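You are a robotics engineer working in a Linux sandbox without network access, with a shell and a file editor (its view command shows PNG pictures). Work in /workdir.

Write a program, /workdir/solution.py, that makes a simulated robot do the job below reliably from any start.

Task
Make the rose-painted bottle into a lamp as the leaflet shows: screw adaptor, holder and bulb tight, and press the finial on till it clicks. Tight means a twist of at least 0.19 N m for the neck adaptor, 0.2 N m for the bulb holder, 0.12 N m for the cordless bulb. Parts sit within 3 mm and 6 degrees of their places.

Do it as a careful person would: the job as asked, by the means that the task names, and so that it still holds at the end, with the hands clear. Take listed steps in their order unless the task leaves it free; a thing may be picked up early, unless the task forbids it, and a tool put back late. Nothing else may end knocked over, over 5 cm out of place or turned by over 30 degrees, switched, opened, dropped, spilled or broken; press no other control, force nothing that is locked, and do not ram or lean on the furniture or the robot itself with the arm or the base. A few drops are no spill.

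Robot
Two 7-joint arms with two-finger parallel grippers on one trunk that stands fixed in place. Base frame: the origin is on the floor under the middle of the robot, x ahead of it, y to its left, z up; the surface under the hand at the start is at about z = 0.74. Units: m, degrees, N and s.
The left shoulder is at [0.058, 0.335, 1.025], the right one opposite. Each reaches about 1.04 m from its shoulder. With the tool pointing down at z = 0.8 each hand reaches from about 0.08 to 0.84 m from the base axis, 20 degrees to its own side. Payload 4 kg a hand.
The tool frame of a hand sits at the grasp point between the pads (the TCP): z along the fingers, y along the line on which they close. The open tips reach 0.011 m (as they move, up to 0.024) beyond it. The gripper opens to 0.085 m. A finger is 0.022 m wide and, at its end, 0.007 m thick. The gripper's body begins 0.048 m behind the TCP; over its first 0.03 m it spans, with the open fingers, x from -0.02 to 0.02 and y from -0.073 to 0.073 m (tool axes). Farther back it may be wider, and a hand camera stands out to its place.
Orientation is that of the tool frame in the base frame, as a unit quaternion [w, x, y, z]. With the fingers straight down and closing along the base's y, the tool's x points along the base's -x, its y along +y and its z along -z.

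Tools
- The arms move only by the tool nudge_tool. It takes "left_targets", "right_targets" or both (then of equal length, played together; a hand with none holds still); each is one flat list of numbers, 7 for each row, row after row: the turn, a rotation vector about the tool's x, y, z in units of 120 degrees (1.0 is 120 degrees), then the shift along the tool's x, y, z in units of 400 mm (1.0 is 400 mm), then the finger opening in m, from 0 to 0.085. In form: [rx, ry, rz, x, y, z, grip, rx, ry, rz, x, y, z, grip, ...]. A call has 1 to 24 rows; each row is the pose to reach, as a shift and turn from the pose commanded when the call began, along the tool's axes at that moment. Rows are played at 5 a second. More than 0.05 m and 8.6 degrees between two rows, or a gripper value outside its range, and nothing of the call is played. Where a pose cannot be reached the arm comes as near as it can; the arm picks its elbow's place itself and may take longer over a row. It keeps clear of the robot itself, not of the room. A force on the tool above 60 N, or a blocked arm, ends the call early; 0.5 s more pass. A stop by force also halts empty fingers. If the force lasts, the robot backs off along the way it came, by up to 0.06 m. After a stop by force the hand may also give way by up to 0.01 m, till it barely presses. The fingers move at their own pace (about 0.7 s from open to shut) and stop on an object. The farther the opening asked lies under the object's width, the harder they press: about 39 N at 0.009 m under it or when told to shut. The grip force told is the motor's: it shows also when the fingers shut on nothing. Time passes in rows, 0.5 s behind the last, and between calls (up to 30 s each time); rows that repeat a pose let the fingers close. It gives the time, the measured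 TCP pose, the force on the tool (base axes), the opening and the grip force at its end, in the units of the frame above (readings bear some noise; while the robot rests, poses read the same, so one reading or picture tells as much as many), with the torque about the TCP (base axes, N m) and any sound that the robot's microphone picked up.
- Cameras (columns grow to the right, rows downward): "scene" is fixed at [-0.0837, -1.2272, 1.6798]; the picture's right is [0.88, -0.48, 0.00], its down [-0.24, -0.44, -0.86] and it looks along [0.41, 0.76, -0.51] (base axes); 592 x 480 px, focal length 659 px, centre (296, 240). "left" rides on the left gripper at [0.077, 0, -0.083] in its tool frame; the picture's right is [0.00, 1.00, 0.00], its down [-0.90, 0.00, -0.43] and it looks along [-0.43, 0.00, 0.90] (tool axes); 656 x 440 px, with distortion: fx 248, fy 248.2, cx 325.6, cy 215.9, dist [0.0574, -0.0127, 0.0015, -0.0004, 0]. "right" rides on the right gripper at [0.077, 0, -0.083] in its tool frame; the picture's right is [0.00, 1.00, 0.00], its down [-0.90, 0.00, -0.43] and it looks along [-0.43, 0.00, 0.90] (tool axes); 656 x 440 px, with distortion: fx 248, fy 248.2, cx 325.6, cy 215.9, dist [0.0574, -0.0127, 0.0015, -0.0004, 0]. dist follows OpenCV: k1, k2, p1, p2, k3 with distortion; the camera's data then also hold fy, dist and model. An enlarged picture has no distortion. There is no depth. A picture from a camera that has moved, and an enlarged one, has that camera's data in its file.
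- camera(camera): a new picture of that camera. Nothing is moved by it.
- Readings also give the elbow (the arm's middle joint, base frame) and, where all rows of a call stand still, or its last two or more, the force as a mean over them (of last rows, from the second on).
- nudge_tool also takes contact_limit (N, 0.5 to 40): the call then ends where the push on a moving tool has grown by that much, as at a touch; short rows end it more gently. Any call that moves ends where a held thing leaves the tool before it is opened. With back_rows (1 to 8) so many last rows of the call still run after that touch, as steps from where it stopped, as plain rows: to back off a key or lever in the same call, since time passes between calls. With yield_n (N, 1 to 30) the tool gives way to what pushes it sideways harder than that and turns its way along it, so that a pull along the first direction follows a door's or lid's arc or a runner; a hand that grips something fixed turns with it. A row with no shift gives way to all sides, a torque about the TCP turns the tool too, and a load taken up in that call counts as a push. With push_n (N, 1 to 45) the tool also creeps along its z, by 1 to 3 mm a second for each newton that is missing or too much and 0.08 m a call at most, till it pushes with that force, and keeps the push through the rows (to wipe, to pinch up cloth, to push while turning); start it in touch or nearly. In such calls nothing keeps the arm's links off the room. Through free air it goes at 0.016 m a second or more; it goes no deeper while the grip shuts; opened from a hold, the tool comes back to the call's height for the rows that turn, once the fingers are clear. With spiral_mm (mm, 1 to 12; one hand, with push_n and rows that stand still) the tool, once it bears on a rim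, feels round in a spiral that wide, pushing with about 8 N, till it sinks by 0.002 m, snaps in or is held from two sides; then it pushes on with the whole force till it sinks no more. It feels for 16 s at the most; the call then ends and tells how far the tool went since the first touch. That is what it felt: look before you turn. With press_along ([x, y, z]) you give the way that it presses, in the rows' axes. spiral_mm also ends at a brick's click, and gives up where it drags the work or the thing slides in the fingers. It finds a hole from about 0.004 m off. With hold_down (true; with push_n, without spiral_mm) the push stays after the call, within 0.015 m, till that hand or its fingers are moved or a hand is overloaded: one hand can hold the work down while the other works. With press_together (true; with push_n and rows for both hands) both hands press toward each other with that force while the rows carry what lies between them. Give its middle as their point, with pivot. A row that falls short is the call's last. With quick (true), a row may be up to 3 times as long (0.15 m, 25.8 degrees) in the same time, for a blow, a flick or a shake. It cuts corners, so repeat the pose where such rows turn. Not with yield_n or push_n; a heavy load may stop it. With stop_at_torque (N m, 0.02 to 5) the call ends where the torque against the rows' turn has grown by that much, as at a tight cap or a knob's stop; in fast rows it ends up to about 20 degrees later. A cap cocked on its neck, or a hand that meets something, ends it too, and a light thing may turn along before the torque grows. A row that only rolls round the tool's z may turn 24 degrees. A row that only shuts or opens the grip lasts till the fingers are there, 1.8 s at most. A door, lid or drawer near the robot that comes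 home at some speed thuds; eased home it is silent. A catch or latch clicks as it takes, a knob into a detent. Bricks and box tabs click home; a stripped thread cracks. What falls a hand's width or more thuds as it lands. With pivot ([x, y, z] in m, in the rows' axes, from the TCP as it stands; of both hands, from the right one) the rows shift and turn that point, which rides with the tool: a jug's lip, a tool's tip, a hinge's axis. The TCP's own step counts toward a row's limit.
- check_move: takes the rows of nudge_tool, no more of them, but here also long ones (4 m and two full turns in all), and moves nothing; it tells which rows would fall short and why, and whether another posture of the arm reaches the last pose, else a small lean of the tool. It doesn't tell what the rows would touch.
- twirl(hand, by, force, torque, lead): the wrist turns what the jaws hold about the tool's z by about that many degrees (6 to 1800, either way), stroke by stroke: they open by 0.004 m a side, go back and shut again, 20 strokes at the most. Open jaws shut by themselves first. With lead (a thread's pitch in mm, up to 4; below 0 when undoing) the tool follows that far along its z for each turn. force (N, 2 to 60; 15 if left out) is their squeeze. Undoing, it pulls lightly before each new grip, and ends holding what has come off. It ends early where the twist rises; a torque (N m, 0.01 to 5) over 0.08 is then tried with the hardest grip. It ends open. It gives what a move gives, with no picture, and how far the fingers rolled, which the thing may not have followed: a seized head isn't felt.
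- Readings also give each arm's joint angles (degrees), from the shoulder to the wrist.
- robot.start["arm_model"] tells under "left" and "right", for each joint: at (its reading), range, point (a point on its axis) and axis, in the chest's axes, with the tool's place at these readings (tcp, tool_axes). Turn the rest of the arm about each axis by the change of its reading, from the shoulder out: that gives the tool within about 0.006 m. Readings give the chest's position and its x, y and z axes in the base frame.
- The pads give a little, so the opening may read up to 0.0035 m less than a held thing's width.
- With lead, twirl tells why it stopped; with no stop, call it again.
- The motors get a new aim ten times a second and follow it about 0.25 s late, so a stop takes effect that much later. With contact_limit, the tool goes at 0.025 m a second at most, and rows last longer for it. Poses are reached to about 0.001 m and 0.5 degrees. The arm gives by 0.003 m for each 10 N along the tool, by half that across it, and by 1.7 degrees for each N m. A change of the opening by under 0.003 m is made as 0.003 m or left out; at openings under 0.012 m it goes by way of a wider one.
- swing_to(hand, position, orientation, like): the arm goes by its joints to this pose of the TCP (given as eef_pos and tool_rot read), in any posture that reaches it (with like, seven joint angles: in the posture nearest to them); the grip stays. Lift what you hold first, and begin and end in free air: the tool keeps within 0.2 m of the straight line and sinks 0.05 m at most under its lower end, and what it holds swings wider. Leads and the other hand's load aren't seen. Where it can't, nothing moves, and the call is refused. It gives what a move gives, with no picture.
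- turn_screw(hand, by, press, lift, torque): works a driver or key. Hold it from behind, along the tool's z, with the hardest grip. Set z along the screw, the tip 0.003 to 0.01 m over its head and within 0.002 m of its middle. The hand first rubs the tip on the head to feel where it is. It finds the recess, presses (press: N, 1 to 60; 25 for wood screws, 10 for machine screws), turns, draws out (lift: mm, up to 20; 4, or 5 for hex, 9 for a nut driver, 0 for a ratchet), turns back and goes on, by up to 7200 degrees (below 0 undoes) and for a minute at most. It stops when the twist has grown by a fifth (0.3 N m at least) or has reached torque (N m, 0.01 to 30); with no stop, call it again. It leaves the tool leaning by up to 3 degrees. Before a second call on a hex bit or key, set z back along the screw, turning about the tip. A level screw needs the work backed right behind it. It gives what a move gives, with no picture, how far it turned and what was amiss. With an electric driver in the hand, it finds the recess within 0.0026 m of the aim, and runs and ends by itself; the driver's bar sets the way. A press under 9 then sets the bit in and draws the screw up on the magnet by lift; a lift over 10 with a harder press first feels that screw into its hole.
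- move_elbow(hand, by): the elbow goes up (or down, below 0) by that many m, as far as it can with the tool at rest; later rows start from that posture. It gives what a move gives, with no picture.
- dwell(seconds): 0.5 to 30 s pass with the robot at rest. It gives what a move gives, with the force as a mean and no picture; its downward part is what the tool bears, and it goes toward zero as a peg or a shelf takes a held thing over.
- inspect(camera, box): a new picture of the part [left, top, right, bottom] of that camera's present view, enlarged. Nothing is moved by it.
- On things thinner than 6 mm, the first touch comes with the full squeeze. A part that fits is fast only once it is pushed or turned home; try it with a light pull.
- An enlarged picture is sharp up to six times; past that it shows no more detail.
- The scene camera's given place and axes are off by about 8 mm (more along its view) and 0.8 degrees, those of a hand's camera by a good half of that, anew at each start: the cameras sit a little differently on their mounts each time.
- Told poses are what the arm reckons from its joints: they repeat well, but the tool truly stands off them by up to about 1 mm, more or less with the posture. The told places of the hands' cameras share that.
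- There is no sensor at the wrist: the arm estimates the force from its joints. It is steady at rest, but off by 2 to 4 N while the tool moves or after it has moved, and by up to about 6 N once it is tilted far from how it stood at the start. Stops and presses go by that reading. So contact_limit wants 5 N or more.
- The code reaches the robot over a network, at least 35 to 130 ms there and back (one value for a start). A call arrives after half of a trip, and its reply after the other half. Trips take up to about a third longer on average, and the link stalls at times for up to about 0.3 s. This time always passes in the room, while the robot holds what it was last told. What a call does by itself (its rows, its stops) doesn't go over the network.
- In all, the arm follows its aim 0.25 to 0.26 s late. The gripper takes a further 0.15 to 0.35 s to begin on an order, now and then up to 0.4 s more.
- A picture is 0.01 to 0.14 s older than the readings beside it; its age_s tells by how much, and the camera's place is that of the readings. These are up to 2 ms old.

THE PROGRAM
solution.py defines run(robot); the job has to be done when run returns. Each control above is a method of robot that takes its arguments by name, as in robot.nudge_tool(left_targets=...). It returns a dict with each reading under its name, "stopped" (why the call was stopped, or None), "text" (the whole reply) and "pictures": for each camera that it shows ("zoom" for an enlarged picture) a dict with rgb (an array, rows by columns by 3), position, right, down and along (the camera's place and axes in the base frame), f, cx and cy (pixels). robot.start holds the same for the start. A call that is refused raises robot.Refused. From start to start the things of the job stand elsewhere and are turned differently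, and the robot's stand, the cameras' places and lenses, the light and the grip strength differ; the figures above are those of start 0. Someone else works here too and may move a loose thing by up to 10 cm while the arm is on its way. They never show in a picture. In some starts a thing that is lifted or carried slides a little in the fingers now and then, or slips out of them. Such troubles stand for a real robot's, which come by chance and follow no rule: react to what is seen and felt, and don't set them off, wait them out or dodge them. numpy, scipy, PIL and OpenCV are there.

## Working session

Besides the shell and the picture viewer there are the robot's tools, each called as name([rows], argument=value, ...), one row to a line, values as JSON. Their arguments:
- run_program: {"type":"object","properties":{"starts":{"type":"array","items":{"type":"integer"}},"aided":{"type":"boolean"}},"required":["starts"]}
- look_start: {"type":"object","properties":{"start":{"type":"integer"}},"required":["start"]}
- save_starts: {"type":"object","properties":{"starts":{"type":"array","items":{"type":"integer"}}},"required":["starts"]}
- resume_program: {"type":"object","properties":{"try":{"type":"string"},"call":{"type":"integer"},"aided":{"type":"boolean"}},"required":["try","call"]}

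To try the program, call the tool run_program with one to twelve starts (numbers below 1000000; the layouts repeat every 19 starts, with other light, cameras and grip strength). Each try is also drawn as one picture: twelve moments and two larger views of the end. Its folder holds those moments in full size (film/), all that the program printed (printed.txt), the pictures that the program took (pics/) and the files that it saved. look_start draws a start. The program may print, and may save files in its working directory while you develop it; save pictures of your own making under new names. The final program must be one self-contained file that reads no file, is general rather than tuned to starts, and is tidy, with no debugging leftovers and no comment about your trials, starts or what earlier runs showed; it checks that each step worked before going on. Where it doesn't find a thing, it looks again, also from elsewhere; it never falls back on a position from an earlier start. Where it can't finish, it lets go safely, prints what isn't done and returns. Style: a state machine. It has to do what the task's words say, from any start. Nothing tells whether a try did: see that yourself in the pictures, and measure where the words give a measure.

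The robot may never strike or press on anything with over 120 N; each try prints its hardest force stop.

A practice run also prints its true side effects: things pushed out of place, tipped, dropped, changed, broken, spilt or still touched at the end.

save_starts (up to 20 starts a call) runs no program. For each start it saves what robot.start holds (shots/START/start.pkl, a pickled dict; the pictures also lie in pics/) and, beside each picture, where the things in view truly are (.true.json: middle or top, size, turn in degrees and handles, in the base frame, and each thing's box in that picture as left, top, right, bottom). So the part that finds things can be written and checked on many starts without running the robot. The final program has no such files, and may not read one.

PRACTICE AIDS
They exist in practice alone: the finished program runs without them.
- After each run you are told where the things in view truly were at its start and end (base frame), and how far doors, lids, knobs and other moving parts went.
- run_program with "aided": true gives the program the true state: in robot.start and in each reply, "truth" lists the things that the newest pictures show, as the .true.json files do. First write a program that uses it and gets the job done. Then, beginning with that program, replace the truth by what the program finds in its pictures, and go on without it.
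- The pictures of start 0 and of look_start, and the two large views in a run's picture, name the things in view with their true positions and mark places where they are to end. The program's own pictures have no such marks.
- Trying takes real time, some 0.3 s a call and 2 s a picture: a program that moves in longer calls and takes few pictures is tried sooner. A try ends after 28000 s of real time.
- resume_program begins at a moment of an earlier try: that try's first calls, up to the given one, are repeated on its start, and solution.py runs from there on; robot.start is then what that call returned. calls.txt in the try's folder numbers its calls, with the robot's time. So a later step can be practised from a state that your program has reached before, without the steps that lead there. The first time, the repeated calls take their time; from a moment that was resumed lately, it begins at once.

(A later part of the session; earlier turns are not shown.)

```bash
cd /workdir && cat src/h_arm.py && cat dev/ev.py dev/z_dev.py && ls dev
```

```text
# ---------------------------------------------------------------- the arms

class Trouble(Exception):
    """A step went wrong."""


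class Lost(Trouble):
    """A part is not where it was."""

    def __init__(self, part):
        super().__init__(f'the {part.kind.name} is not where it was')
        self.part = part


class Arm:
    """One arm with its hand and camera: readings, straight moves, pictures, and free paths through the air."""
    SWIVELS, FLIPS = np.radians(np.arange(-100, 101, 20)), np.array([1.0, -1.0])
    SIDE_RAYS = np.array([0.25 * unit(heading(a) - 0.55 * UP) for a in range(0, 360, 15)])
    MARGIN = 0.025
    # Rules for paths, the most careful first (mm): the clearance to keep, how much it has to grow for each degree away from
    # a tight end, and how far a load may swing out over the board's front edge.
    CARES = (30, 2.0, 10), (25, 1.2, 10), (25, 0.6, 40), (20, 0.6, 100), (15, 0.6, 300), (10, 0.6, 300), (5, 0.6, 300)

    def __init__(self, robot, name, world):
        self.robot, self.name, self.world, self.other = robot, name, world, None
        self.side = 1 if name == 'left' else -1
        self.chain = Chain(robot.start['arm_model'][name], np.array(robot.start['chest position']))
        self.lens = robot.start['pictures'][name]
        self.mount, self.wood, self.bias = MOUNT, (0, 0), np.zeros(3)
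        self.asked, self.grip, self.part, self.hold, self.failures = WIDE, None, None, None, 0
        self.random = np.random.default_rng(0)
        self.read(robot.start)

    def read(self, reply):
        position, turn, self.q, self.opening, self.force = (np.array(reply[f'{self.name}_{key}'], float) for key in (
            'eef_pos', 'tool_rot', 'joint angles', 'opening', 'ft_force'))
        self.pose = pose(position + self.bias, Rotation.from_quat(np.roll(turn, -1)).as_matrix())

    def call(self, control, **arguments):
        reply = getattr(self.robot, control)(**arguments)
        self.read(reply)
        self.other.read(reply)
        self.world.sounds += str(reply.get('heard', ''))
        return reply

    def failure(self, what):
        """A trouble of this arm's own, which makes another posture or the other arm the likelier choice."""
        self.failures += 1
        return Trouble(f'the {self.name} arm {what}')

    def heed(self, stopped=None):
        if self.dropped():
            raise Trouble('it slipped out of the hand')
        if stopped:
            raise self.failure(f'was stopped: {stopped}')

    # Straight moves

    def play(self, rows, base, **options):
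        """Plays tool poses as rows from the base pose; returns why the call was stopped, if it was."""
        steps = [np.r_[rotvec(D[:3, :3]) / 120, D[:3, 3] / 0.4, self.asked] for D in inv(base) @ np.array(rows)]
        return self.call('nudge_tool', **{f'{self.name}_targets': np.concatenate(steps).round(6).tolist()}, **options)['stopped']

    def slide(self, goal, row=0.03, **options):
        """Moves the tool along a straight line in rows of at most this length; returns why it was stopped, if it was."""
        distance, turn = apart(self.pose, goal)
        count = int(max(distance / row, turn / 7)) + 1
        rows = [between(self.pose, goal, k / count) for k in range(count + 1)]
        for k in range(0, count, 24):
            stopped = self.play(rows[k + 1:k + 25], rows[k], **options)
            if stopped:
                return stopped
        return None

    def move(self, goal, within=3 * MM, row=0.03):
        """Moves the tool through free air, and corrects what is left over."""
        for _ in range(4):
            self.heed(self.slide(goal, row))
            distance, turn = apart(self.pose, goal)
            if distance < within and turn < 0.3 + within / MM / 2:
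                return
        if distance > within + 2 * MM or turn > 3:
            raise self.failure('falls short')

    def feel(self, goal, row=5 * MM, limit=6):
        """Moves the tool till it touches something; returns how far it is short of the goal."""
        way, free, short = unit(goal[:3, 3] - self.pose[:3, 3]), self.force, np.inf
        for _ in range(3):
            stopped = self.slide(goal, row, contact_limit=limit)
            before, short = short, float((goal[:3, 3] - self.pose[:3, 3]) @ way)
            self.heed()
            if not stopped or min(short, before - short) < MM or (free - self.force) @ way > limit / 2:
                break
        return short

    # The hand

    def set_opening(self, opening):
        self.asked = opening
        self.play([self.pose], self.pose)

    def pinches(self):
        """Whether the shut fingers stand as far apart as the grasp is wide."""
        return -min(8 * MM, 0.7 * self.grip.width) < self.opening - self.grip.width < 3 * MM

    def dropped(self):
        return self.part is not None and not self.pinches()

    def dangles(self):
        """Whether the part has slid so far that it hangs by the fingertips, and would not bear being carried about."""
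        return apply(self.hold, self.grip.point)[2] > tip(self.opening) - 2 * MM

    def take(self, grip, tool):
        """Comes down the tool's axis to a grasp and shuts the hand."""
        self.travel(tool @ along(-min(grip.stand_off, apart(self.pose, tool)[0])), self.q)
        self.grip = grip
        if self.feel(tool) > 2 * MM:
            raise Trouble('the hand meets something')
        if apart(self.pose, tool)[0] > 0.4 * MM:
            self.slide(tool)
        self.set_opening(0.0)
        print('grasp', self.opening / MM, self.force)  # dev
        if not self.pinches():
            raise Trouble('the grasp missed')

    def let_go(self):
        """Opens the hand and draws it back from its grasp."""
        grip, self.grip, self.part = self.grip, None, None
        self.set_opening(grip.opening)
        self.slide(self.pose @ along(-grip.stand_off), row=0.015)

    # Pictures

    def shoot(self, box):
        """An enlarged picture, once the arm has come to rest; its camera's data give the tool's pose more finely than the readings."""
        self.call('dwell', seconds=0.5)
        picture = self.robot.inspect(camera=self.name, box=[int(edge) for edge in box])['pictures']['zoom']
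        axes = Rotation.from_matrix(np.c_[picture['right'], picture['down'], picture['along']]).as_matrix()
        tool = pose(picture['position'], axes) @ inv(MOUNT)
        self.bias, self.pose = self.bias + tool[:3, 3] - self.pose[:3, 3], tool
        return picture

    def frame(self, points):
        """The box of the camera's picture that holds the points (tool frame)."""
        local = apply(inv(MOUNT), points)
        pixels = self.lens['f'] * local[:, :2] / np.maximum(local[:, 2:], 0.03) + (self.lens['cx'], self.lens['cy'])
        size = np.array(self.lens['rgb'].shape[1::-1])
        half = np.clip(np.ptp(pixels, axis=0) / 2 + 18, 37, size / 2)
        middle = np.clip((pixels.min(0) + pixels.max(0)) / 2, half, size - half)
        return np.r_[middle - half, middle + half]

    def own(self):
        """The solids of the hand and of what it holds, in the tool frame."""
        if self.part is None:
            return hand_solids(self.asked)
        return hand_solids(self.opening) + self.part.kind.at(self.hold)

    def look(self, points=None):
        """A view of the points, or a wide view."""
        picture = self.shoot((106, 0, 546, 298) if points is None else self.frame(apply(inv(self.pose), points)))
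        return View(picture, self.pose @ self.mount, moved(self.own(), self.pose), self.wood)

    def look_at_load(self):
        """A view, in the tool frame, of the part in the hand."""
        picture = self.shoot(self.frame(apply(self.hold, self.part.kind.skin)))
        return View(picture, self.mount, hand_solids(self.opening), self.wood)

    # Clearance

    def balls(self):
        """Balls (x, y, z, radius) that fill the hand and what it holds, in the tool frame."""
        if self.part is None:
            return hand_balls(self.asked)
        return np.concatenate([hand_balls(self.opening), self.part.kind.balls(self.hold)])

    def body(self):
        """The arm as an obstacle: its fixed column, its links and its hand."""
        balls, links = self.balls(), (self.chain.column, self.chain.forward(self.q)[1])
        links = [Balls(np.c_[points, np.full(len(points), LINK_RADIUS)]) for points in links]
        return placed(links, np.eye(4)) + [(Balls(balls[balls[:, 3] > 4 * MM]), self.pose)]

    def room(self, centres, radii, shy=True):
        """Three clearances of a set of balls: from known things, from clutter and from the robot itself.
        The other arm gets a wider berth: all of it if shy, else its column."""
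        robot = np.minimum(clearance(TRUNK, centres), clearance(self.other.body()[:None if shy else 1], centres, 0.13) - 0.02)
        return np.stack([(room - radii).min(-1) for room in (self.world.room(centres), self.world.clutter(centres) + 0.01, robot)], -1)

    def hand_room(self, T):
        balls = self.balls()
        return self.room(apply(T, balls[:, :3]), balls[:, 3])

    def arm_room(self, T, links, shy=True):
        """The clearances of the links; the last also keeps wrist and hand from the arm's own column and upper arm."""
        hand = apply(T, [(0, 0, -0.02), (0, 0, -0.1), (0.06, 0, -0.11), (0, 0, -0.19)])
        near = np.concatenate([np.broadcast_to(self.chain.column, links.shape[:-2] + (5, 3)), links[..., :4, :]], -2)
        own = norm(np.concatenate([hand, links[..., 9:, :]], -2)[..., None, :] - near[..., None, :, :]).min((-1, -2)) - 2 * LINK_RADIUS
        room = self.room(links, LINK_RADIUS, shy)
        room[..., -1] = np.minimum(room[..., -1], own)
        return room

    def posture_room(self, q):
        """The clearances of hand and links, kept apart so that a tight one never excuses another."""
        T, links = self.chain.forward(q)
        return np.concatenate([self.hand_room(T), self.arm_room(T, links)], -1)

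    # Postures and paths

    def postures(self, paths, shy=True, haste=0.4):
        """For each short path of tool poses (paths, poses, 4, 4): the best posture for its first pose, and that one's cost."""
        q, room = self.chain.inverse(paths[:, None, None], self.SWIVELS[:, None, None], self.FLIPS[:, None])
        room = np.where(np.abs(q - q[..., :1, :]).max((-1, -2)) < 75, room.min(-1), -1)
        bent = np.abs(q[..., [1, 5]]).min((-1, -2))
        q = q[..., 0, :]
        cost = np.where(room > 2, 2 * ramp(-room, -25, 0) ** 2 + 0.5 * ramp(-bent, -25, 0) + haste * np.abs(q - self.q).max(-1) / 90
                        + 0.3 * (self.SWIVELS[:, None] - 0.4 * self.side) ** 2, np.inf)
        able = np.isfinite(cost)
        if able.any():
            gap = self.arm_room(*self.chain.forward(q[able]), shy)
            cost[able] += np.where((gap > (0, -0.02, -0.02)).all(-1), 4 * ramp(-gap.min(-1), -0.04, 0.02) ** 2, np.inf)
            cost[able] += self.failures * self.random.uniform(0.7, 2, len(paths))[able.nonzero()[0]]
        cost, q = cost.reshape(len(paths), -1), q.reshape(len(paths), -1, 7)
        return q[np.arange(len(paths)), cost.argmin(1)], cost.min(1)

    def reaches(self, tools, q):
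        """Which tool poses the arm reaches by a short move from a posture."""
        swivel, flip = self.chain.manner(q)
        found, room = self.chain.inverse(tools[..., None, :, :], swivel + np.array([-0.2, 0, 0.2]), flip)
        return ((room > 3) & (np.abs(found - q).max(-1) < 60)).any(-1)

    def waypoints(self, ends):
        """Postures for a path: its two ends, some drawn back from them, and some in between."""
        nodes, limits = [ends], (self.chain.low + 5, self.chain.high - 5)
        for q in ends:
            T = self.chain.forward(q)[0]
            retreats = (np.zeros(3), -0.08 * T[:3, 2], 0.1 * unit(flat(self.chain.shoulder - T[:3, 3])))
            rises = np.array([h * UP + back for h in (0, 0.05, 0.12, 0.25) for back in retreats][1:])
            raised, room = self.chain.inverse(shifted(T, rises), *self.chain.manner(q))
            near = self.random.choice([q, *raised[room > 2]], 40) + 8 * self.random.normal(size=(40, 7))
            nodes += [raised[room > 2], near.clip(*limits)]
        spread = np.array([25, 20, 20, 20, 25, 25, 25]) * self.random.normal(size=(150, 7)) * self.random.uniform(0.5, 1.8, (150, 1))
        between_ends = ends[0] + self.random.uniform(0, 1, (150, 1)) * (ends[1] - ends[0]) + spread - (0, 12, 0, 0, 0, 0, 0)
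        return np.concatenate(nodes + [between_ends.clip(*limits)])

    def route(self, goal, cares=CARES):
        """Postures from the present one to the goal, with free straight joint moves between them; if need be, with less care."""
        ends, (margin, growth, overhang) = np.array([self.q, goal]), MM * np.array(cares[0])
        end_room = self.posture_room(ends)
        brink = min(self.world.front, *self.chain.forward(ends)[0][:, 0, 3]) - overhang if self.part else -np.inf

        def free(q):
            slack = end_room[:, None] - 3 * MM + growth * np.maximum(np.abs(q - ends[:, None])[..., :6].max(-1, keepdims=True) - 3, 0)
            return (self.posture_room(q) >= np.minimum(margin, slack.min(0))).all(-1) & (self.chain.forward(q)[0][:, 0, 3] > brink)

        nodes = self.waypoints(ends)
        nodes = nodes[free(nodes)]
        lengths = cdist(nodes, nodes, 'chebyshev') + 0.3 * cdist(nodes, nodes) + 20
        checked = set()
        for _ in range(400):
            before = dijkstra(lengths, indices=0, return_predecessors=True)[1]
            if before[1] < 0:
                break
            path = [1]
            while path[0]:
                path.insert(0, before[path[0]])
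            for a, b in zip(path, path[1:]):
                count = 2 + int(np.abs(nodes[a] - nodes[b]).max() / 2)
                if (a, b) not in checked and not free(np.linspace(nodes[a], nodes[b], count)).all():
                    lengths[a, b] = lengths[b, a] = np.inf
                    break
                checked.add((a, b))
            else:
                return nodes[path]
        if len(cares) == 1:
            raise self.failure('finds no free way')
        return self.route(goal, cares[1:])

    def pieces(self, start, end):
        """A straight joint move, cut so that the tool keeps close to a straight line in each piece."""
        line = self.chain.forward(np.linspace(start, end, 11))[0][:, :3, 3]
        if norm(line - np.linspace(line[0], line[-1], 11)).max() < 0.1 and line[:, 2].min() > line[[0, -1], 2].min() - 0.025:
            return [end]
        return self.pieces(start, (start + end) / 2) + self.pieces((start + end) / 2, end)

    def travel(self, goal, like):
        """Goes round all obstacles to a tool pose, in the manner of a posture."""
        q, room = self.chain.inverse(goal, *self.chain.manner(like))
        q = q if room > 1 else like
        line = np.array([between(self.pose, goal, share) for share in np.linspace(0, 1, 9)])
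< truncated lines 289-372 >
...__getattr__(s, name):
        def f(**kw):
            t0=time.time(); s.n+=1
            try: r=getattr(s.r,name)(**kw); s.wait+=time.time()-t0
            except s.Refused as e:
                s.n-=1; say('REFUSED',name,e,{k:np.round(v,3).tolist() if isinstance(v,list) else v for k,v in kw.items()},[a.q.tolist() for a in JOB[0].arms]); raise
            s.t=r.get('t',s.t)
            if r.get('truth'): s.truth=r['truth']; s.recent=r['truth'] if name=='inspect' else s.recent
            if name in('inspect','camera'): s.pics+=1
            extra=[l for l in r['text'].split('\n') if l and not l.startswith(('t:','left_','right_','chest','stopped','truth')) and 'joints allow' not in l] if name not in('inspect','camera') else []
            if r.get('stopped') or extra or VERBOSE:
                h=kw.get('hand') or kw.get('camera') or ('left' if 'left_targets' in kw else 'right')
                say(name,h,'STOP' if r.get('stopped') else '',(r.get('stopped') or '')[:150],extra,r.get(h+'_eef_pos'),'F',r.get(h+'_ft_force'),'M',r.get(h+'_moment'),'o',r.get(h+'_opening'))
            return r
        return f
VERBOSE=False
_print=print
def say(*a):
    with open('log.txt','a') as f: _print(f'[{LOG.n} {LOG.t:.0f}s]',*[round(float(x),2) if isinstance(x,float) else x for x in a],file=f)
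def print(*a):
    say('PRINT',*a)
    if len(a)==1: _print(f'[{LOG.n} {LOG.t:.0f}s]',*a,flush=True)
def overlay(view,body,others=()):
    im=(255*(view.rgb/255.)**0.7).astype(np.uint8); pts,n,rim=contour(body,view,others,300)
    for p,r in zip(view.project(pts),rim): cv2.circle(im,(int(round(p[0])),int(round(p[1]))),1,(255,0,0) if r else (0,255,255),-1)
    return im
def save(name,ims): cv2.imwrite(f'o{LOG.n:04d}_{name.replace(" ","_")}.jpg',np.hstack(ims)[...,::-1])
def true_of(kind,p):
    c=[t for t in LOG.truth if kind.name.split()[-1] in t['name'].split()[-1]]
    if not c: return ''
    t=min(c,key=lambda t:norm(p-t['centre'])); return f"true-fit {(t['centre']-p)*1e3} tilt {t['tilt']} yaw {t['yaw']}"
_match=match; LAST={}
def match(kind,starts,views,slack,tilt,reach,others=(),held=False):
    f=_match(kind,starts,views,slack,tilt,reach,others,held); LAST.update(kind=kind,views=views,others=others,fit=f,start=starts[0],all=LAST.get('all',[])[-3:]+[f]); return f
def wrap(cls,name,after):
    old=getattr(cls,name)
    def new(self,*a,**k):
        before=dict(hold=a[0].hold if a and isinstance(a[0],Arm) else None)
        try: r=old(self,*a,**k)
        except Trouble:
            after(self,None,before,*a); raise
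        after(self,r,before,*a); return r
    setattr(cls,name,new)
def after_refit(job,f,b,part,views):
    others=job.world.body([part],part.middle)
    m=apply(f.pose,part.kind.middle); d=(m-part.middle)*1e3
    say(' fit',part.kind.name,len(views),'score',f.score,f.points,'moved',d,'tilt',angle(f.pose[:3,2],UP),'yaw',bearing(f.pose[:3,0]),true_of(part.kind,m))
    save(part.kind.name,[overlay(v,part.kind.at(f.pose),others) for v in views])
    if KEEP or f.score<0.5: pickle.dump(dict(kind=part.kind.name,pose=f.pose,start=part.pose,index=job.world.parts.index(part),poses=[(p.pose,p.mounted) for p in job.world.parts],board=job.world.board,own=[[(type(s).__name__,s.low,s.high,T) for s,T in v.own] for v in views],held=[(a.part.kind.name,a.hold) for a in job.arms if a.part],views=[(v.rgb,v.f,v.centre,v.camera,v.wood) for v in views],truth=LOG.truth),open(f'v{LOG.n:04d}_{job.world.parts.index(part)}.pkl','wb'))
def after_hold(job,r,b,arm):
    if arm.dropped(): return say(' hold DROPPED',float(arm.opening)*1e3)
    k=LAST['kind']; f=next((f for f in LAST['all'] if f.pose is arm.hold),LAST['fit']); d=(apply(f.pose,k.middle)-apply(b['hold'],k.middle))*1e3
    say(' hold',k.name,len(LAST['views']),'score',f.score,f.points,'moved',d,'turned',rotvec(f.pose[:3,:3]@b['hold'][:3,:3].T),'o',float(arm.opening)*1e3,'middle',apply(f.pose,k.middle)*1e3)
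    save('hold_'+k.name,[overlay(v,k.at(f.pose)) for v in LAST['views']])
    if KEEP or f.score<0.6 or norm(d)>1.5 or len(LAST['views'])>1: pickle.dump(dict(kind=k.name,pose=f.pose,start=b['hold'],opening=arm.opening,pinch=arm.grip.point,views=[(v.rgb,v.f,v.centre,v.camera,v.wood) for v in LAST['views']]),open(f'h{LOG.n:04d}.pkl','wb'))
_search=search
def search(kind,views,world,low,high,tilt,count=8):
    t0=time.time(); f=_search(kind,views,world,low,high,tilt,count)
    if world.parts and JOB[0].troubles or f.score<0.65:
        say(' search',kind.name,tilt,'score',float(f.score),None if f.pose is None else (apply(f.pose,kind.middle)*1e3,angle(f.pose[:3,2],UP)),'cpu',time.time()-t0)
        if f.pose is not None and JOB[0].troubles: save(f'search_{kind.name}_{tilt}',[overlay(v,kind.at(f.pose)) for v in views[-3:]])
    return f
JOB=[None]
KEEP=False
wrap(Job,'refit',after_refit); wrap(Job,'check_hold',after_hold)
_best=best_way
def best_way(arms,part,*a,**k):
    t0=time.time(); w=_best(arms,part,*a,**k)
    if w.arm: T=part.pose@w.tool; say(' way',part.kind.name,w.arm.name,'cost',float(w.cost),'lean',float(angle(T[:3,2],-UP)),'tilt',float(angle(w.tool[:3,2],-UP)*np.sign(w.tool[2,0]+1e-6)),'q',w.q.round(),'cpu',time.time()-t0)
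    return w
_cal=calibrate
def calibrate(p,o):
    M,g,s=_cal(p,o); F=inv(MOUNT)@M; say(' calibrate',s,np.radians(rotvec(F[:3,:3]))*1e3,F[:3,3]*1e3); return M,g,s
_route=Arm.route
def route(self,goal,cares=Arm.CARES):
    t0=time.time(); r=_route(self,goal,cares)
    if cares!=Arm.CARES: say(' LOWMARGIN',self.name,cares[0])
    if len(r)>2 or time.time()-t0>1: say(' route',self.name,len(r),'cpu',time.time()-t0)
    return r
Arm.route=route
_swing=Arm.swing
def swing(self,q,T=None):
    q0=self.q.copy(); t0=LOG.t
    try: return _swing(self,q,T)
    finally:
        room=self.posture_room(np.linspace(q0,self.q,41))
        say(' swing',self.name,'from',q0.round(1).tolist(),'to',q.round(1).tolist(),'off',float(np.abs(self.q-q).max()),'room',(room.min(0)*1e3).round().tolist(),'at',int(room[:,0].argmin()),'time',float(LOG.t-t0),'F',self.force,'p',self.pose[:3,3].round(3).tolist())
Arm.swing=swing
ALL=GRIPS+[s.thread.grip for s in STEPS if s.thread]+[STEADY_GRIP]+PRESS_GRIPS+SHIFT_GRIPS
def snapshot(job,state):
    W=job.world; arm=lambda a:None if a is None else job.arms.index(a)
    plain={k:v for k,v in vars(job).items() if k not in('robot','world','arms','arm','missing') and not callable(v)}
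    d=dict(n=LOG.n,sounds=W.sounds,state=state,plain=plain,arm=arm(job.arm),missing=None if job.missing is None else W.parts.index(job.missing),board=W.board,
        heights=(W.field<0).sum(2).astype(np.uint8),parts=[{k:v for k,v in vars(p).items() if k!='kind'} for p in W.parts],
        arms=[dict(q=a.q,pose=a.pose,opening=a.opening,mount=a.mount,wood=a.wood,bias=a.bias,asked=a.asked,grip=None if a.grip is None else ALL.index(a.grip),hold=a.hold,part=None if a.part is None else W.parts.index(a.part)) for a in job.arms],
        start={**{k:v for k,v in LOG.start.items() if k not in('pictures','truth','text')},'pictures':{h:{**{k:v for k,v in LOG.start['pictures'][h].items()},'rgb':np.zeros((440,656,3),np.uint8)} for h in('left','right')}})
    open(f's{LOG.n:04d}_{job.index}_{state}.snap','wb').write(zlib.compress(pickle.dumps(d)))
def restore(job,d):
    W=job.world
    if 'helper' in d:
        for i,a in enumerate(d['arms']): a['asked']=a['grip']; a['grip']=d['grip']+(d['grip']>10) if a['part'] is not None else None
        for p,v in zip(W.parts,d['parts']):
            if v['pose'] is not None and p.kind in(PANEL,BASE): v['pose']=v['pose']@pose(R=rot(UP,90))
        d['parts'][-1]['mounted']=True; d['missing']=None
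    vars(job).update(d['plain']); job.arm=job.arms[d['arm'] or 0]; W.board=d['board']; W.sounds=d.get('sounds',''); job.missing=None if d['missing'] is None else W.parts[d['missing']]
    solid=np.arange(W.CELLS[2])<d['heights'][...,None]; W.field=(ndimage.distance_transform_edt(~solid)-ndimage.distance_transform_edt(solid))*W.STEP
    for p,v in zip(W.parts,d['parts']): vars(p).update(v)
    for a,v in zip(job.arms,d['arms']): vars(a).update(v); a.part=None if v['part'] is None else W.parts[v['part']]; a.grip=None if v['grip'] is None else ALL[v['grip']]
def report(job):
    T={t['name']+str(t['centre']):t for t in LOG.recent}.values()
    for t in T: say('TRUE',t['name'],t['centre'],t.get('yaw'),t.get('tilt'))
def experiment(job): return 'go on'
STOP_AT=None
def run(robot):
    global LOG
    LOG=Log(robot); t0=time.time()
    if SNAP: LOG.start=SNAP['start']
    job=JOB[0]=Job(LOG); first=SNAP['state'] if SNAP else 'survey'
    if SNAP: restore(job,SNAP); job.arms[0].call('dwell',seconds=0.5)
    def staged(name,old):
        def new():
            if LOG.n and (not SNAP or LOG.n>SNAP['n']+1): snapshot(job,name)
            if STOP_AT==(job.index,name): return None
            say('==',name,job.index,job.part.kind.name if job.index<len(STEPS) else '',f'real {time.time()-t0:.0f} wait {LOG.wait:.0f}',mem())
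            try: r=old()
            except ValueError: say(traceback.format_exc()); raise
            if name=='survey': say('parts',[(p.kind.name,p.middle.round(3).tolist() if p.pose is not None else None) for p in job.world.parts if p.kind is not PANEL])
            return r
        return new
    for name in STATES: setattr(job,name,staged(name,getattr(job,name)))
    if first!='survey': job.survey=getattr(job,first)
    try:
        if experiment(job)=='go on': job.run()
    except Exception: traceback.print_exc(file=__import__('sys').stdout)
    if LOG.start.get('truth') is not None or LOG.truth: report(job)
    print(f'END index {job.index} real {time.time()-t0:.0f} wait {LOG.wait:.0f} pics {LOG.pics}')
STATES=[n for n in('survey','find','pick','place','screw','press','check','recover','finish','centre','find_lamp','set_down','give_up') if hasattr(Job,n)]
ba.pkl
ba_all.py
ba_off.py
base.py
build.py
c1.py
c2.py
col.py
e1.py
e2.py
e3.py
ev.py
exp.py
exp_topple.py
f1.py
f2.py
g1.py
h2.py
hc.py
holdcases.pkl
holds.py
hops.py
k1.py
kin.py
l.sh
m1.py
m2.py
m3.py
m4.py
m5.py
m6.py
mh.py
mont.py
mounts.pkl
off.py
p1.py
p2.py
p3.py
p4.py
p5.py
pics.py
plan1.py
prof.py
r.sh
r1.py
r2.py
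r3.py
r4.py
r5.py
ref.py
routes.py
routes_cmp.py
sub.py
t1.py
t2.py
t3.py
v.py
x.sh
z_dev.py
```

```bash
cd /workdir && cat src/d_vision.py src/c_parts.py && ls runs | tail -30
```

```text
# ---------------------------------------------------------------- pictures and model fits

NEAR_PLAY, FAR_PLAY, SWELL = 0.15 * MM, 0.7 * MM, 0.1 * MM


class View:
    """One picture without distortion, with the camera's pose, the solids that block its sight,
    and the hue that wood has in this camera."""

    def __init__(self, picture, camera, own=(), wood=(0, 0)):
        self.rgb = np.asarray(picture['rgb'])
        self.f, self.centre = picture['f'], np.array([picture['cx'], picture['cy']]) - 0.5
        self.size = np.array(self.rgb.shape[1::-1])
        self.camera, self.own, self.wood = camera, list(own), wood
        smooth = cv2.GaussianBlur(self.rgb.astype(np.float32), (0, 0), 0.8)
        level = smooth.mean(-1) + 30
        self.features = np.dstack([0.6 * np.log(level), (smooth[..., 0] - smooth[..., 1]) / level,
                                   (smooth[..., 1] - smooth[..., 2]) / level])
        self.slopes = {}

    def hues(self):
        """Per pixel, the logarithms of red over green, of blue over green and of green."""
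        red, green, blue = np.moveaxis(np.log(cv2.GaussianBlur(self.rgb.astype(np.float32), (0, 0), 1.0) + 4), -1, 0)
        return np.dstack([red - green, blue - green, green])

    def tones(self):
        """For each colour of the kit, and for the bare table, how well each pixel matches (0 to 255)."""
        u, v, level = np.moveaxis(self.hues() - np.float32([*self.wood, 0]), -1, 0)
        wood = np.hypot(u, v) < 0.07
        light = level - (np.median(level[wood]) if wood.mean() > 0.05 else np.log(115))
        green = ramp(-u, 0.36, 0.5)
        pale, rosy = ramp(0.81 * v - 0.59 * u, 0.09, 0.2) * (1 - green), 0.81 * u + 0.59 * v
        grey, yellow = pale * ramp(-rosy, -0.11, -0.05), ramp(-v, 0.1, 0.28)
        tones = dict(stone=grey, black=grey * ramp(-light, -0.25, -0.02), white=grey * ramp(light, -0.3, 0.05),
                     pink=np.maximum(pale * ramp(rosy, 0.03, 0.09), 0.3 * grey), table=(1 - pale) * (1 - yellow),
                     brass=np.maximum(yellow, 0.6 * ramp(level, np.log(215), np.log(245))))
        return {name: np.rint(255 * tone).astype(np.uint8) for name, tone in tones.items()}

    def unblocked(self):
        """1 where the camera's sight is not blocked by the hand."""
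        return 1 - self.cover([apply(T, solid.skin) for solid, T in self.own])

    def cover(self, clouds):
        """1 where the convex hull of one of the point clouds lies in the picture."""
        mask = np.zeros(self.rgb.shape[:2], np.float32)
        for points in clouds:
            points = points[apply(inv(self.camera), points)[:, 2] > 0.012]
            if len(points) > 2:
                cv2.fillConvexPoly(mask, cv2.convexHull(self.project(points).clip(-9000, 9000).astype(np.int32)), 1)
        return mask

    def sees(self, points):
        """Pixels of the points, and 1 for those in the picture and clear of the hand."""
        pixels = self.project(points)
        return pixels, self.within(pixels) * sample(self.unblocked, pixels)

    def project(self, points):
        local = apply(inv(self.camera), points)
        return self.centre + self.f * local[..., :2] / np.maximum(local[..., 2:], 1e-3)

    def within(self, pixels, border=3):
        return ((pixels > border) & (pixels < self.size - 1 - border)).all(-1)


def sample(image, pixels):
    """An image's values at the pixels; those of an 8-bit image are scaled to run from 0 to 1."""
    pixels = np.asarray(pixels, np.float32)
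    count = pixels.size // 2
    rows = np.resize(pixels, (count // 256 + 1, 256, 2))
    found = cv2.remap(image, rows, None, cv2.INTER_LINEAR, borderMode=cv2.BORDER_REPLICATE)
    found = found / np.float32(255) if image.dtype == np.uint8 else found
    return found.reshape((-1,) + image.shape[2:])[:count].reshape(pixels.shape[:-1] + image.shape[2:])


def contour(body, view, others, count):
    """Points along the visible edges of a body, their outward normals in the picture, and which bound the outline."""
    eye, parts = view.camera[:3, 3], []
    for solid, T in body:
        a, b, out, rim = solid.edges(apply(inv(T), eye))
        parts.append((apply(T, a), apply(T, b), out @ T[:3, :3].T, rim))
    a, b, out, rim = (np.concatenate(column) for column in zip(*parts))
    span = view.project(b) - view.project(a)
    length = norm(span) * (view.within(view.project(a), -200) | view.within(view.project(b), -200))
    ends = np.cumsum(length)
    for tried in (count, 3 * count):
        stations = np.arange(0.5, min(tried, ends[-1] / 2)) * max(ends[-1] / tried, 2)
        k = np.minimum(np.searchsorted(ends, stations), len(ends) - 1)
        points = b[k] + (a - b)[k] * ((ends[k] - stations) / np.maximum(length[k], 1e-9))[:, None]
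        pixels = view.project(points)
        keep = view.within(pixels)
        keep[keep] = ~hidden(body + view.own + list(others), points[keep], eye)
        if keep.sum() > count / 3:
            break
    normals = unit(span[k][:, ::-1] * (1, -1))
    normals *= np.copysign(1, ((view.project(points + 1e-4 * out[k]) - pixels) * normals).sum(-1))[:, None]
    return points[keep], normals[keep], rim[k][keep]


def find_edges(view, pixels, normals, reach, tone=None):
    """For each point the offset (pixels) along its normal to the likeliest edge, and that edge's strength (0 to 1).
    With a tone map, an edge counts more where the part's own colour ends at it."""
    step = np.maximum(reach / 5, 0.7)[:, None]
    offsets = np.arange(-13, 14) * step
    side = (normals[:, ::-1] * (1, -1))[:, None, None] * np.array([-1.5, 0, 1.5])[:, None]
    spots = (pixels[:, None] + offsets[..., None] * normals[:, None])[:, :, None] + side
    line = sample(view.features, spots).mean(2)
    slope = norm(line[:, 2:] - line[:, :-2]) / np.minimum(2 * step, 3)
    left, middle, right = slope[:, :-2], slope[:, 1:-1], slope[:, 2:]
    strength = middle ** 2 / (middle ** 2 + 0.022 ** 2) * ((middle >= left) & (middle >= right))
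    liking = strength * (1 + 0.15 * np.log(middle / 0.022 + 1))
    if tone is not None:
        own = sample(tone[0], spots[:, :, 1])
        liking = liking * np.where(tone[1][:, None], 0.3 + np.clip(own[:, :-4] - own[:, 4:], -0.2, 0.7), 1)
    offsets = offsets[:, 2:-2] + step * np.clip(0.5 * (left - right) / np.minimum(left + right - 2 * middle, -1e-9), -1, 1)
    best = (liking * np.exp(-0.5 * (offsets / reach[:, None]) ** 2)).argmax(1)
    rows = np.arange(len(best))
    return offsets[rows, best], strength[rows, best]


def edge_support(view, pixels, normals, blur):
    """How strongly the picture has an edge across each normal near each pixel (0 to 1), to within blur pixels."""
    level = max(0, int(np.log2(max(blur, 1))))
    if level not in view.slopes:
        small = cv2.resize(view.features, None, fx=0.5 ** level, fy=0.5 ** level, interpolation=cv2.INTER_AREA)
        gx, gy = (cv2.Sobel(small, cv2.CV_32F, *d) / 8 for d in ((1, 0), (0, 1)))
        tensor = np.dstack([(gx * gx).sum(-1), (gx * gy).sum(-1), (gy * gy).sum(-1)])
        view.slopes[level] = tensor / (tensor[..., :1] + tensor[..., 2:] + 0.03 ** 2)
    xx, xy, yy = np.moveaxis(sample(view.slopes[level], (pixels + 0.5) * 0.5 ** level - 0.5), -1, 0)
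    u, v = normals[..., 0], normals[..., 1]
    return np.maximum((xx - yy) * (u * u - v * v) + 4 * xy * u * v, 0) * view.within(pixels)


def scan(body, start, view, shifts, blur, others=(), count=70):
    """The support of a body's edges in a view for each shift of its pose; blur is the shifts' spacing (m)."""
    points, normals, _ = contour(moved(body, start), view, others, count)
    if len(points) < 8:
        return np.zeros(len(shifts))
    scale = view.f / apply(inv(view.camera), points)[:, 2].mean()
    return edge_support(view, view.project(points + shifts[:, None]), normals, blur * scale).mean(-1)


class Fit:
    """A fitted pose, the share of the expected outline that was found on edges, and the number of outline points."""

    def __init__(self, T, score=0.0, points=0):
        self.pose, self.score, self.points = T, score, points


def fit(body, start, views, slack, tilt, reach=3 * MM, others=(), colour=None, about=(0, 0, 0), count=200, passes=7, tied=False):
    """Fits the pose of a body to the edges in the views. The pose may leave the start by about slack (m, along
    the base axes) and tilt (degrees, about them); reach is how far off the edges may be at first.
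    Among several views each camera may be off by a little, more so if they are from unlike postures and not tied together;
    and the whole outline may look a little swollen or shrunk."""
    T, n = start, len(views)
    alike = tied or max(apart(views[0].camera, view.camera)[1] for view in views) < 20
    play = np.full(3 * n, 1e-6 if n == 1 else NEAR_PLAY if alike else FAR_PLAY)
    prior = np.diag(1 / np.concatenate([np.broadcast_to(slack, 3), np.radians(np.broadcast_to(tilt, 3)), play, [SWELL]]) ** 2)
    offsets = np.zeros((n, 3))
    for turn in range(passes):
        centre, rows = apply(T, about), []
        for k, view in enumerate(views):
            points, normals, rim = contour(moved(body, shifted(T, offsets[k])), view, others, count)
            if len(points) < 6:
                continue
            local = apply(inv(view.camera), points)
            scale = view.f / local[:, 2]
            fine = np.maximum(1.2, 0.25 * MM * scale)
            width = fine * np.maximum(reach * scale / fine, 1) ** max(1 - turn / (passes - 2), 0)
            gap, strength = find_edges(view, view.project(points), normals, width, colour and (view.tones[colour], rim))
            lever = np.c_[normals, -(normals * local[:, :2]).sum(1) / local[:, 2]] @ view.camera[:3, :3].T * scale[:, None]
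            rows.append(np.c_[lever, np.cross(points - centre, lever), np.kron(np.eye(n)[k], lever), rim * scale,
                              gap, strength * np.where(rim, 1, 0.6), width, fine, rim])
        if not rows:
            return Fit(T)
        rows = np.concatenate(rows)
        J, (gap, strength, width, fine, rim) = rows[:, :-5], rows[:, -5:].T
        drift = np.r_[centre - apply(start, about), np.radians(rotvec(T[:3, :3] @ start[:3, :3].T)), offsets.ravel(), 0]
        step = np.zeros(len(prior))
        for narrow in (1.0, 0.6, 0.4):
            weight = strength / (1 + ((gap - J @ step) / (narrow * width)) ** 2) ** 2 / (2 * width * fine)
            H = J.T @ (J * weight[:, None]) + prior
            step = np.linalg.solve(H, J.T @ (weight * gap) - prior @ drift)
        T = shifted(turned(T, rot(step[3:6], np.degrees(norm(step[3:6]))), centre), step[:3])
        offsets = offsets + step[6:-1].reshape(n, 3)
    score = (rim * strength * np.exp(-0.5 * ((gap - J @ step) / fine) ** 2)).sum() / max(rim.sum(), 1)
    return Fit(T, float(score), int(rim.sum()))


# ---------------------------------------------------------------- the kit and the hand

def circle(radius, z):
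    points = [radius * heading(a) + z * UP for a in range(0, 361, 15)]
    return Wire(list(zip(points, points[1:])))


class Kind:
    """A kind of part: its solids (z is up in the lamp, 0 its underside), colour and symmetry."""

    def __init__(self, name, colour, solids, sides=0):
        self.name, self.colour, self.sides = name, colour, sides
        self.body = placed(solids, np.eye(4))
        self.solids = [s for s in solids if isinstance(s, Box)]
        self.height = max(s.high[2] for s in self.solids)
        self.radius = max(s.high[1] for s in self.solids)
        self.middle = UP * self.height / 2
        self.skin = np.concatenate([s.skin for s in self.solids])

    def at(self, T):
        return moved(self.body, T)

    def balls(self, T):
        """Small balls (x, y, z, radius) over the surface of the part at a pose."""
        points = self.skin[np.unique((self.skin / 0.014).round(), axis=0, return_index=True)[1]]
        return np.c_[apply(T, points), np.full(len(points), 4.5 * MM)]


BEAD = [(5.5, 0), (8.5, 0), (12.3, 1.5), (14.25, 4), (14.5, 6.5), (14.25, 9), (12.3, 11.5), (8.5, 13), (5.5, 13)]
FOOT = Kind('foot', 'stone', [Lathe([(0, 0), (55, 0), (55, 24), (51, 28), (31.7, 28), (29.7, 26), (29.7, 12), (0, 12)], 64)])
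BOTTLE = Kind('bottle', 'pink', [Lathe([
    (0, 0), (26.5, 0), (29, 2.7), (29, 84), (27.7, 92), (23.9, 100), (19.2, 108), (15.4, 116), (13, 124), (13.2, 143),
    (13.7, 145), (13.7, 149), (12.7, 150), (10.4, 150), (10.4, 6), (0, 6)])])
ADAPTOR = Kind('neck adaptor', 'brass', [Lathe([
    (0, 14), (14.2, 14), (14.2, 0.7), (14.9, 0), (17.5, 0), (17.5, 16.3), (16.6, 17.2), (4.9, 17.2), (4.9, 78.2), (4, 80), (0, 80)])])
DISH = Kind('dish', 'brass', [Lathe([(5.5, 0), (9, 0), (21, 1.5), (21, 8.5), (5.5, 8.5)])])
BLACK_BEAD = Kind('black bead', 'black', [Lathe(BEAD)])
WHITE_BEAD = Kind('white bead', 'white', [Lathe(BEAD)])
BASE = Kind('shade base', 'black', [
    Lathe([(0, 0), (40.85, 0), (40.85, 17.5), (38, 17.5), (38, 3.5), (34.3, 3.5), (34.3, 16.5), (31.45, 16.5), (31.45, 3.5), (0, 3.5)], 4),
    *(Box((32.9 * x, 32.9 * y, 16), (40.85 * x, 40.85 * y, 17.7)) for x in (1, -1) for y in (1, -1)), circle(5.55, 3.6)], 4)
HOLDER = Kind('bulb holder', 'white', [Lathe([
    (0, 10), (5.2, 10), (5.2, 0), (12.9, 0), (14.9, 1.7), (14.9, 34), (7.4, 34), (7.4, 22), (0, 22)])])
BULB = Kind('bulb', 'white', [Lathe([
    (0, 0), (4, 0), (6.6, 2.5), (6.6, 15), (8.3, 15), (10.4, 20.5), (15.6, 28), (17.5, 35.3), (15.7, 42.5), (10.3, 48.6), (0, 50)])])
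PANEL = Kind('panel', 'pink', [Sheet((-1.5, -32, 0), (1.5, 32, 88))], 2)
ROOF = Kind('roof', 'black', [Lathe([(0, 0), (29, 0), (33.5, 7), (44, 7), (44, 10), (12, 19.2), (0, 19.2)], 4),
                              Lathe([(0, 19), (11, 19), (11, 33), (2.9, 33), (2.9, 40.2), (2.1, 41), (0, 41)])], 4)
FINIAL = Kind('finial', 'brass', [Lathe([
    (0, 8), (3, 8), (3, 0), (7.9, 0), (7.9, 9), (9.8, 13.2), (10, 18), (7, 23), (2.5, 24.9), (0, 25.2)])])

TABLE, BOARD_TOP = 0.740, 0.749
# The board, seen from its middle with x away from the robot: plate, panel rack, bulb stand and peg.
BOARD = [Box((-150, -357, -9), (150, 357, 0)), Box((-70, -352, 0), (70, -268, 29)),
         Box((-15, -225, 0), (15, -195, 18)), Box((-97, -208, 0), (-87, -198, 9))]
RACK = np.array([pose((x * MM, -0.310, 0.003)) for x in (-54, -18, 18, 54)])
RACK_MIDDLE = RACK[:, :3, 3].mean(0) + PANEL.middle

MOUNT = pose((0.0768, 0, -0.0824), Rotation.from_matrix([[0, -0.903, -0.4296], [1, 0, 0], [0, -0.4296, 0.903]]).as_matrix())
WIDE = 0.085


def tip(opening):
    """How far the fingertips reach beyond the TCP."""
    return np.sqrt(0.0575 ** 2 - (0.037 - (WIDE - opening) / 2) ** 2) - 0.033


def hand_edges(opening):
    """The edges of pads and palm that the hand's own camera sees."""
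    t, h, found = tip(opening) / MM, opening / 2 / MM, []
    for side in (1, -1):
        found.append(np.array([
            [(-11, h, t - 35), (-11, h, t - 7)], [(-5, h, t), (5, h, t)], [(-10, h, t - 37.2), (9, h, t - 37.2)],
            [(10.9, h + 1.4, t - 35), (10.9, h + 1.4, t - 6)], [(10.9, h + 6.5, t - 35), (10.9, h + 6.5, t - 6)],
            [(11, h + 2, t - 37.5), (11, h + 6, t - 37.5)], [(10.3, h + 1.5, t - 2.6), (10.3, h + 6, t - 2.6)],
            [(10, 8.9, -48.4), (10, 14.3, -48.4)], [(10, 2, -50), (10, 6.9, -48.65)], [(10, 15.35, -49), (10, 15.35, -52.4)],
        ]) * (1, side, 1))
    return placed([Wire(np.concatenate(found))], np.eye(4))


def hand_solids(opening):
    """Boxes that cover the hand as its own camera sees it."""
    t, h = tip(opening) / MM, opening / 2 / MM
    fingers = [Box((-11.6, side * (h - 0.5), t - 40), (11.6, side * (h + 14.5), t + 0.6)) for side in (1, -1)]
    knuckles = [Box((-21, side * (0.72 * h + 2), -75), (21, side * 80, t - 37)) for side in (1, -1)]
    return placed(fingers + knuckles + [Box((-21, -80, -75), (21, 80, -48))], np.eye(4))


def hand_balls(opening):
    """Balls (x, y, z, radius) that fill hand and wrist; the first PAD_BALLS are the pads."""
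    t, h, balls = tip(opening) / MM, opening / 2 / MM, []
    balls += [(x, side * (h + 3.5), t - z, 3.5) for side in (1, -1) for x in (-7.5, 0, 7.5) for z in (3.5, 11, 21, 32)]
    balls += [(x, side * (h + y), t - 0.5, 0.5) for side in (1, -1) for x in (-10.5, 10.5) for y in (0.5, 6.5)]
    for side in (1, -1):
        balls += [(x, side * (h + 9), t - z, 5) for x in (-3.5, 3.5) for z in (11, 21, 31)]
        balls += [(x, side * (h + 9), t - 46, 10) for x in (-11, 11)] + [(0, side * (h + 21), t - 51, 14)]
        balls += [(x, side * (h / 2 + 12), t / 2 - 64, 13) for x in (-9, 9)]
        balls += [(0, side * (h / 2 + 38), -58, 15), (0, side * 55, -78, 18), (0, side * 8, -58, 9.6), (0, side * 22, -92, 30)]
        balls += [(52, side * 24, -155, 28)]
    balls += [(0, 0, -100, 40), (83, 0, -97, 23), (58, 0, -115, 20), (-42, 0, -92, 20), (-42, 0, -115, 20)]
    balls += [(0, 0, -z, 52) for z in (150, 195, 240, 280)]
    return np.array(balls) * MM


PAD_BALLS = 32


047_start129
048_start115
049_start118
050_start200
050_start201
050_start202
050_start203
050_start204
050_start205
050_start206
050_start207
050_start208
050_start209
050_start210
050_start211
051_start207
051_start210
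052_start210
053_start212
053_start213
053_start214
053_start215
053_start216
053_start217
053_start218
053_start220
053_start223
053_start224
053_start226
053_start229
```

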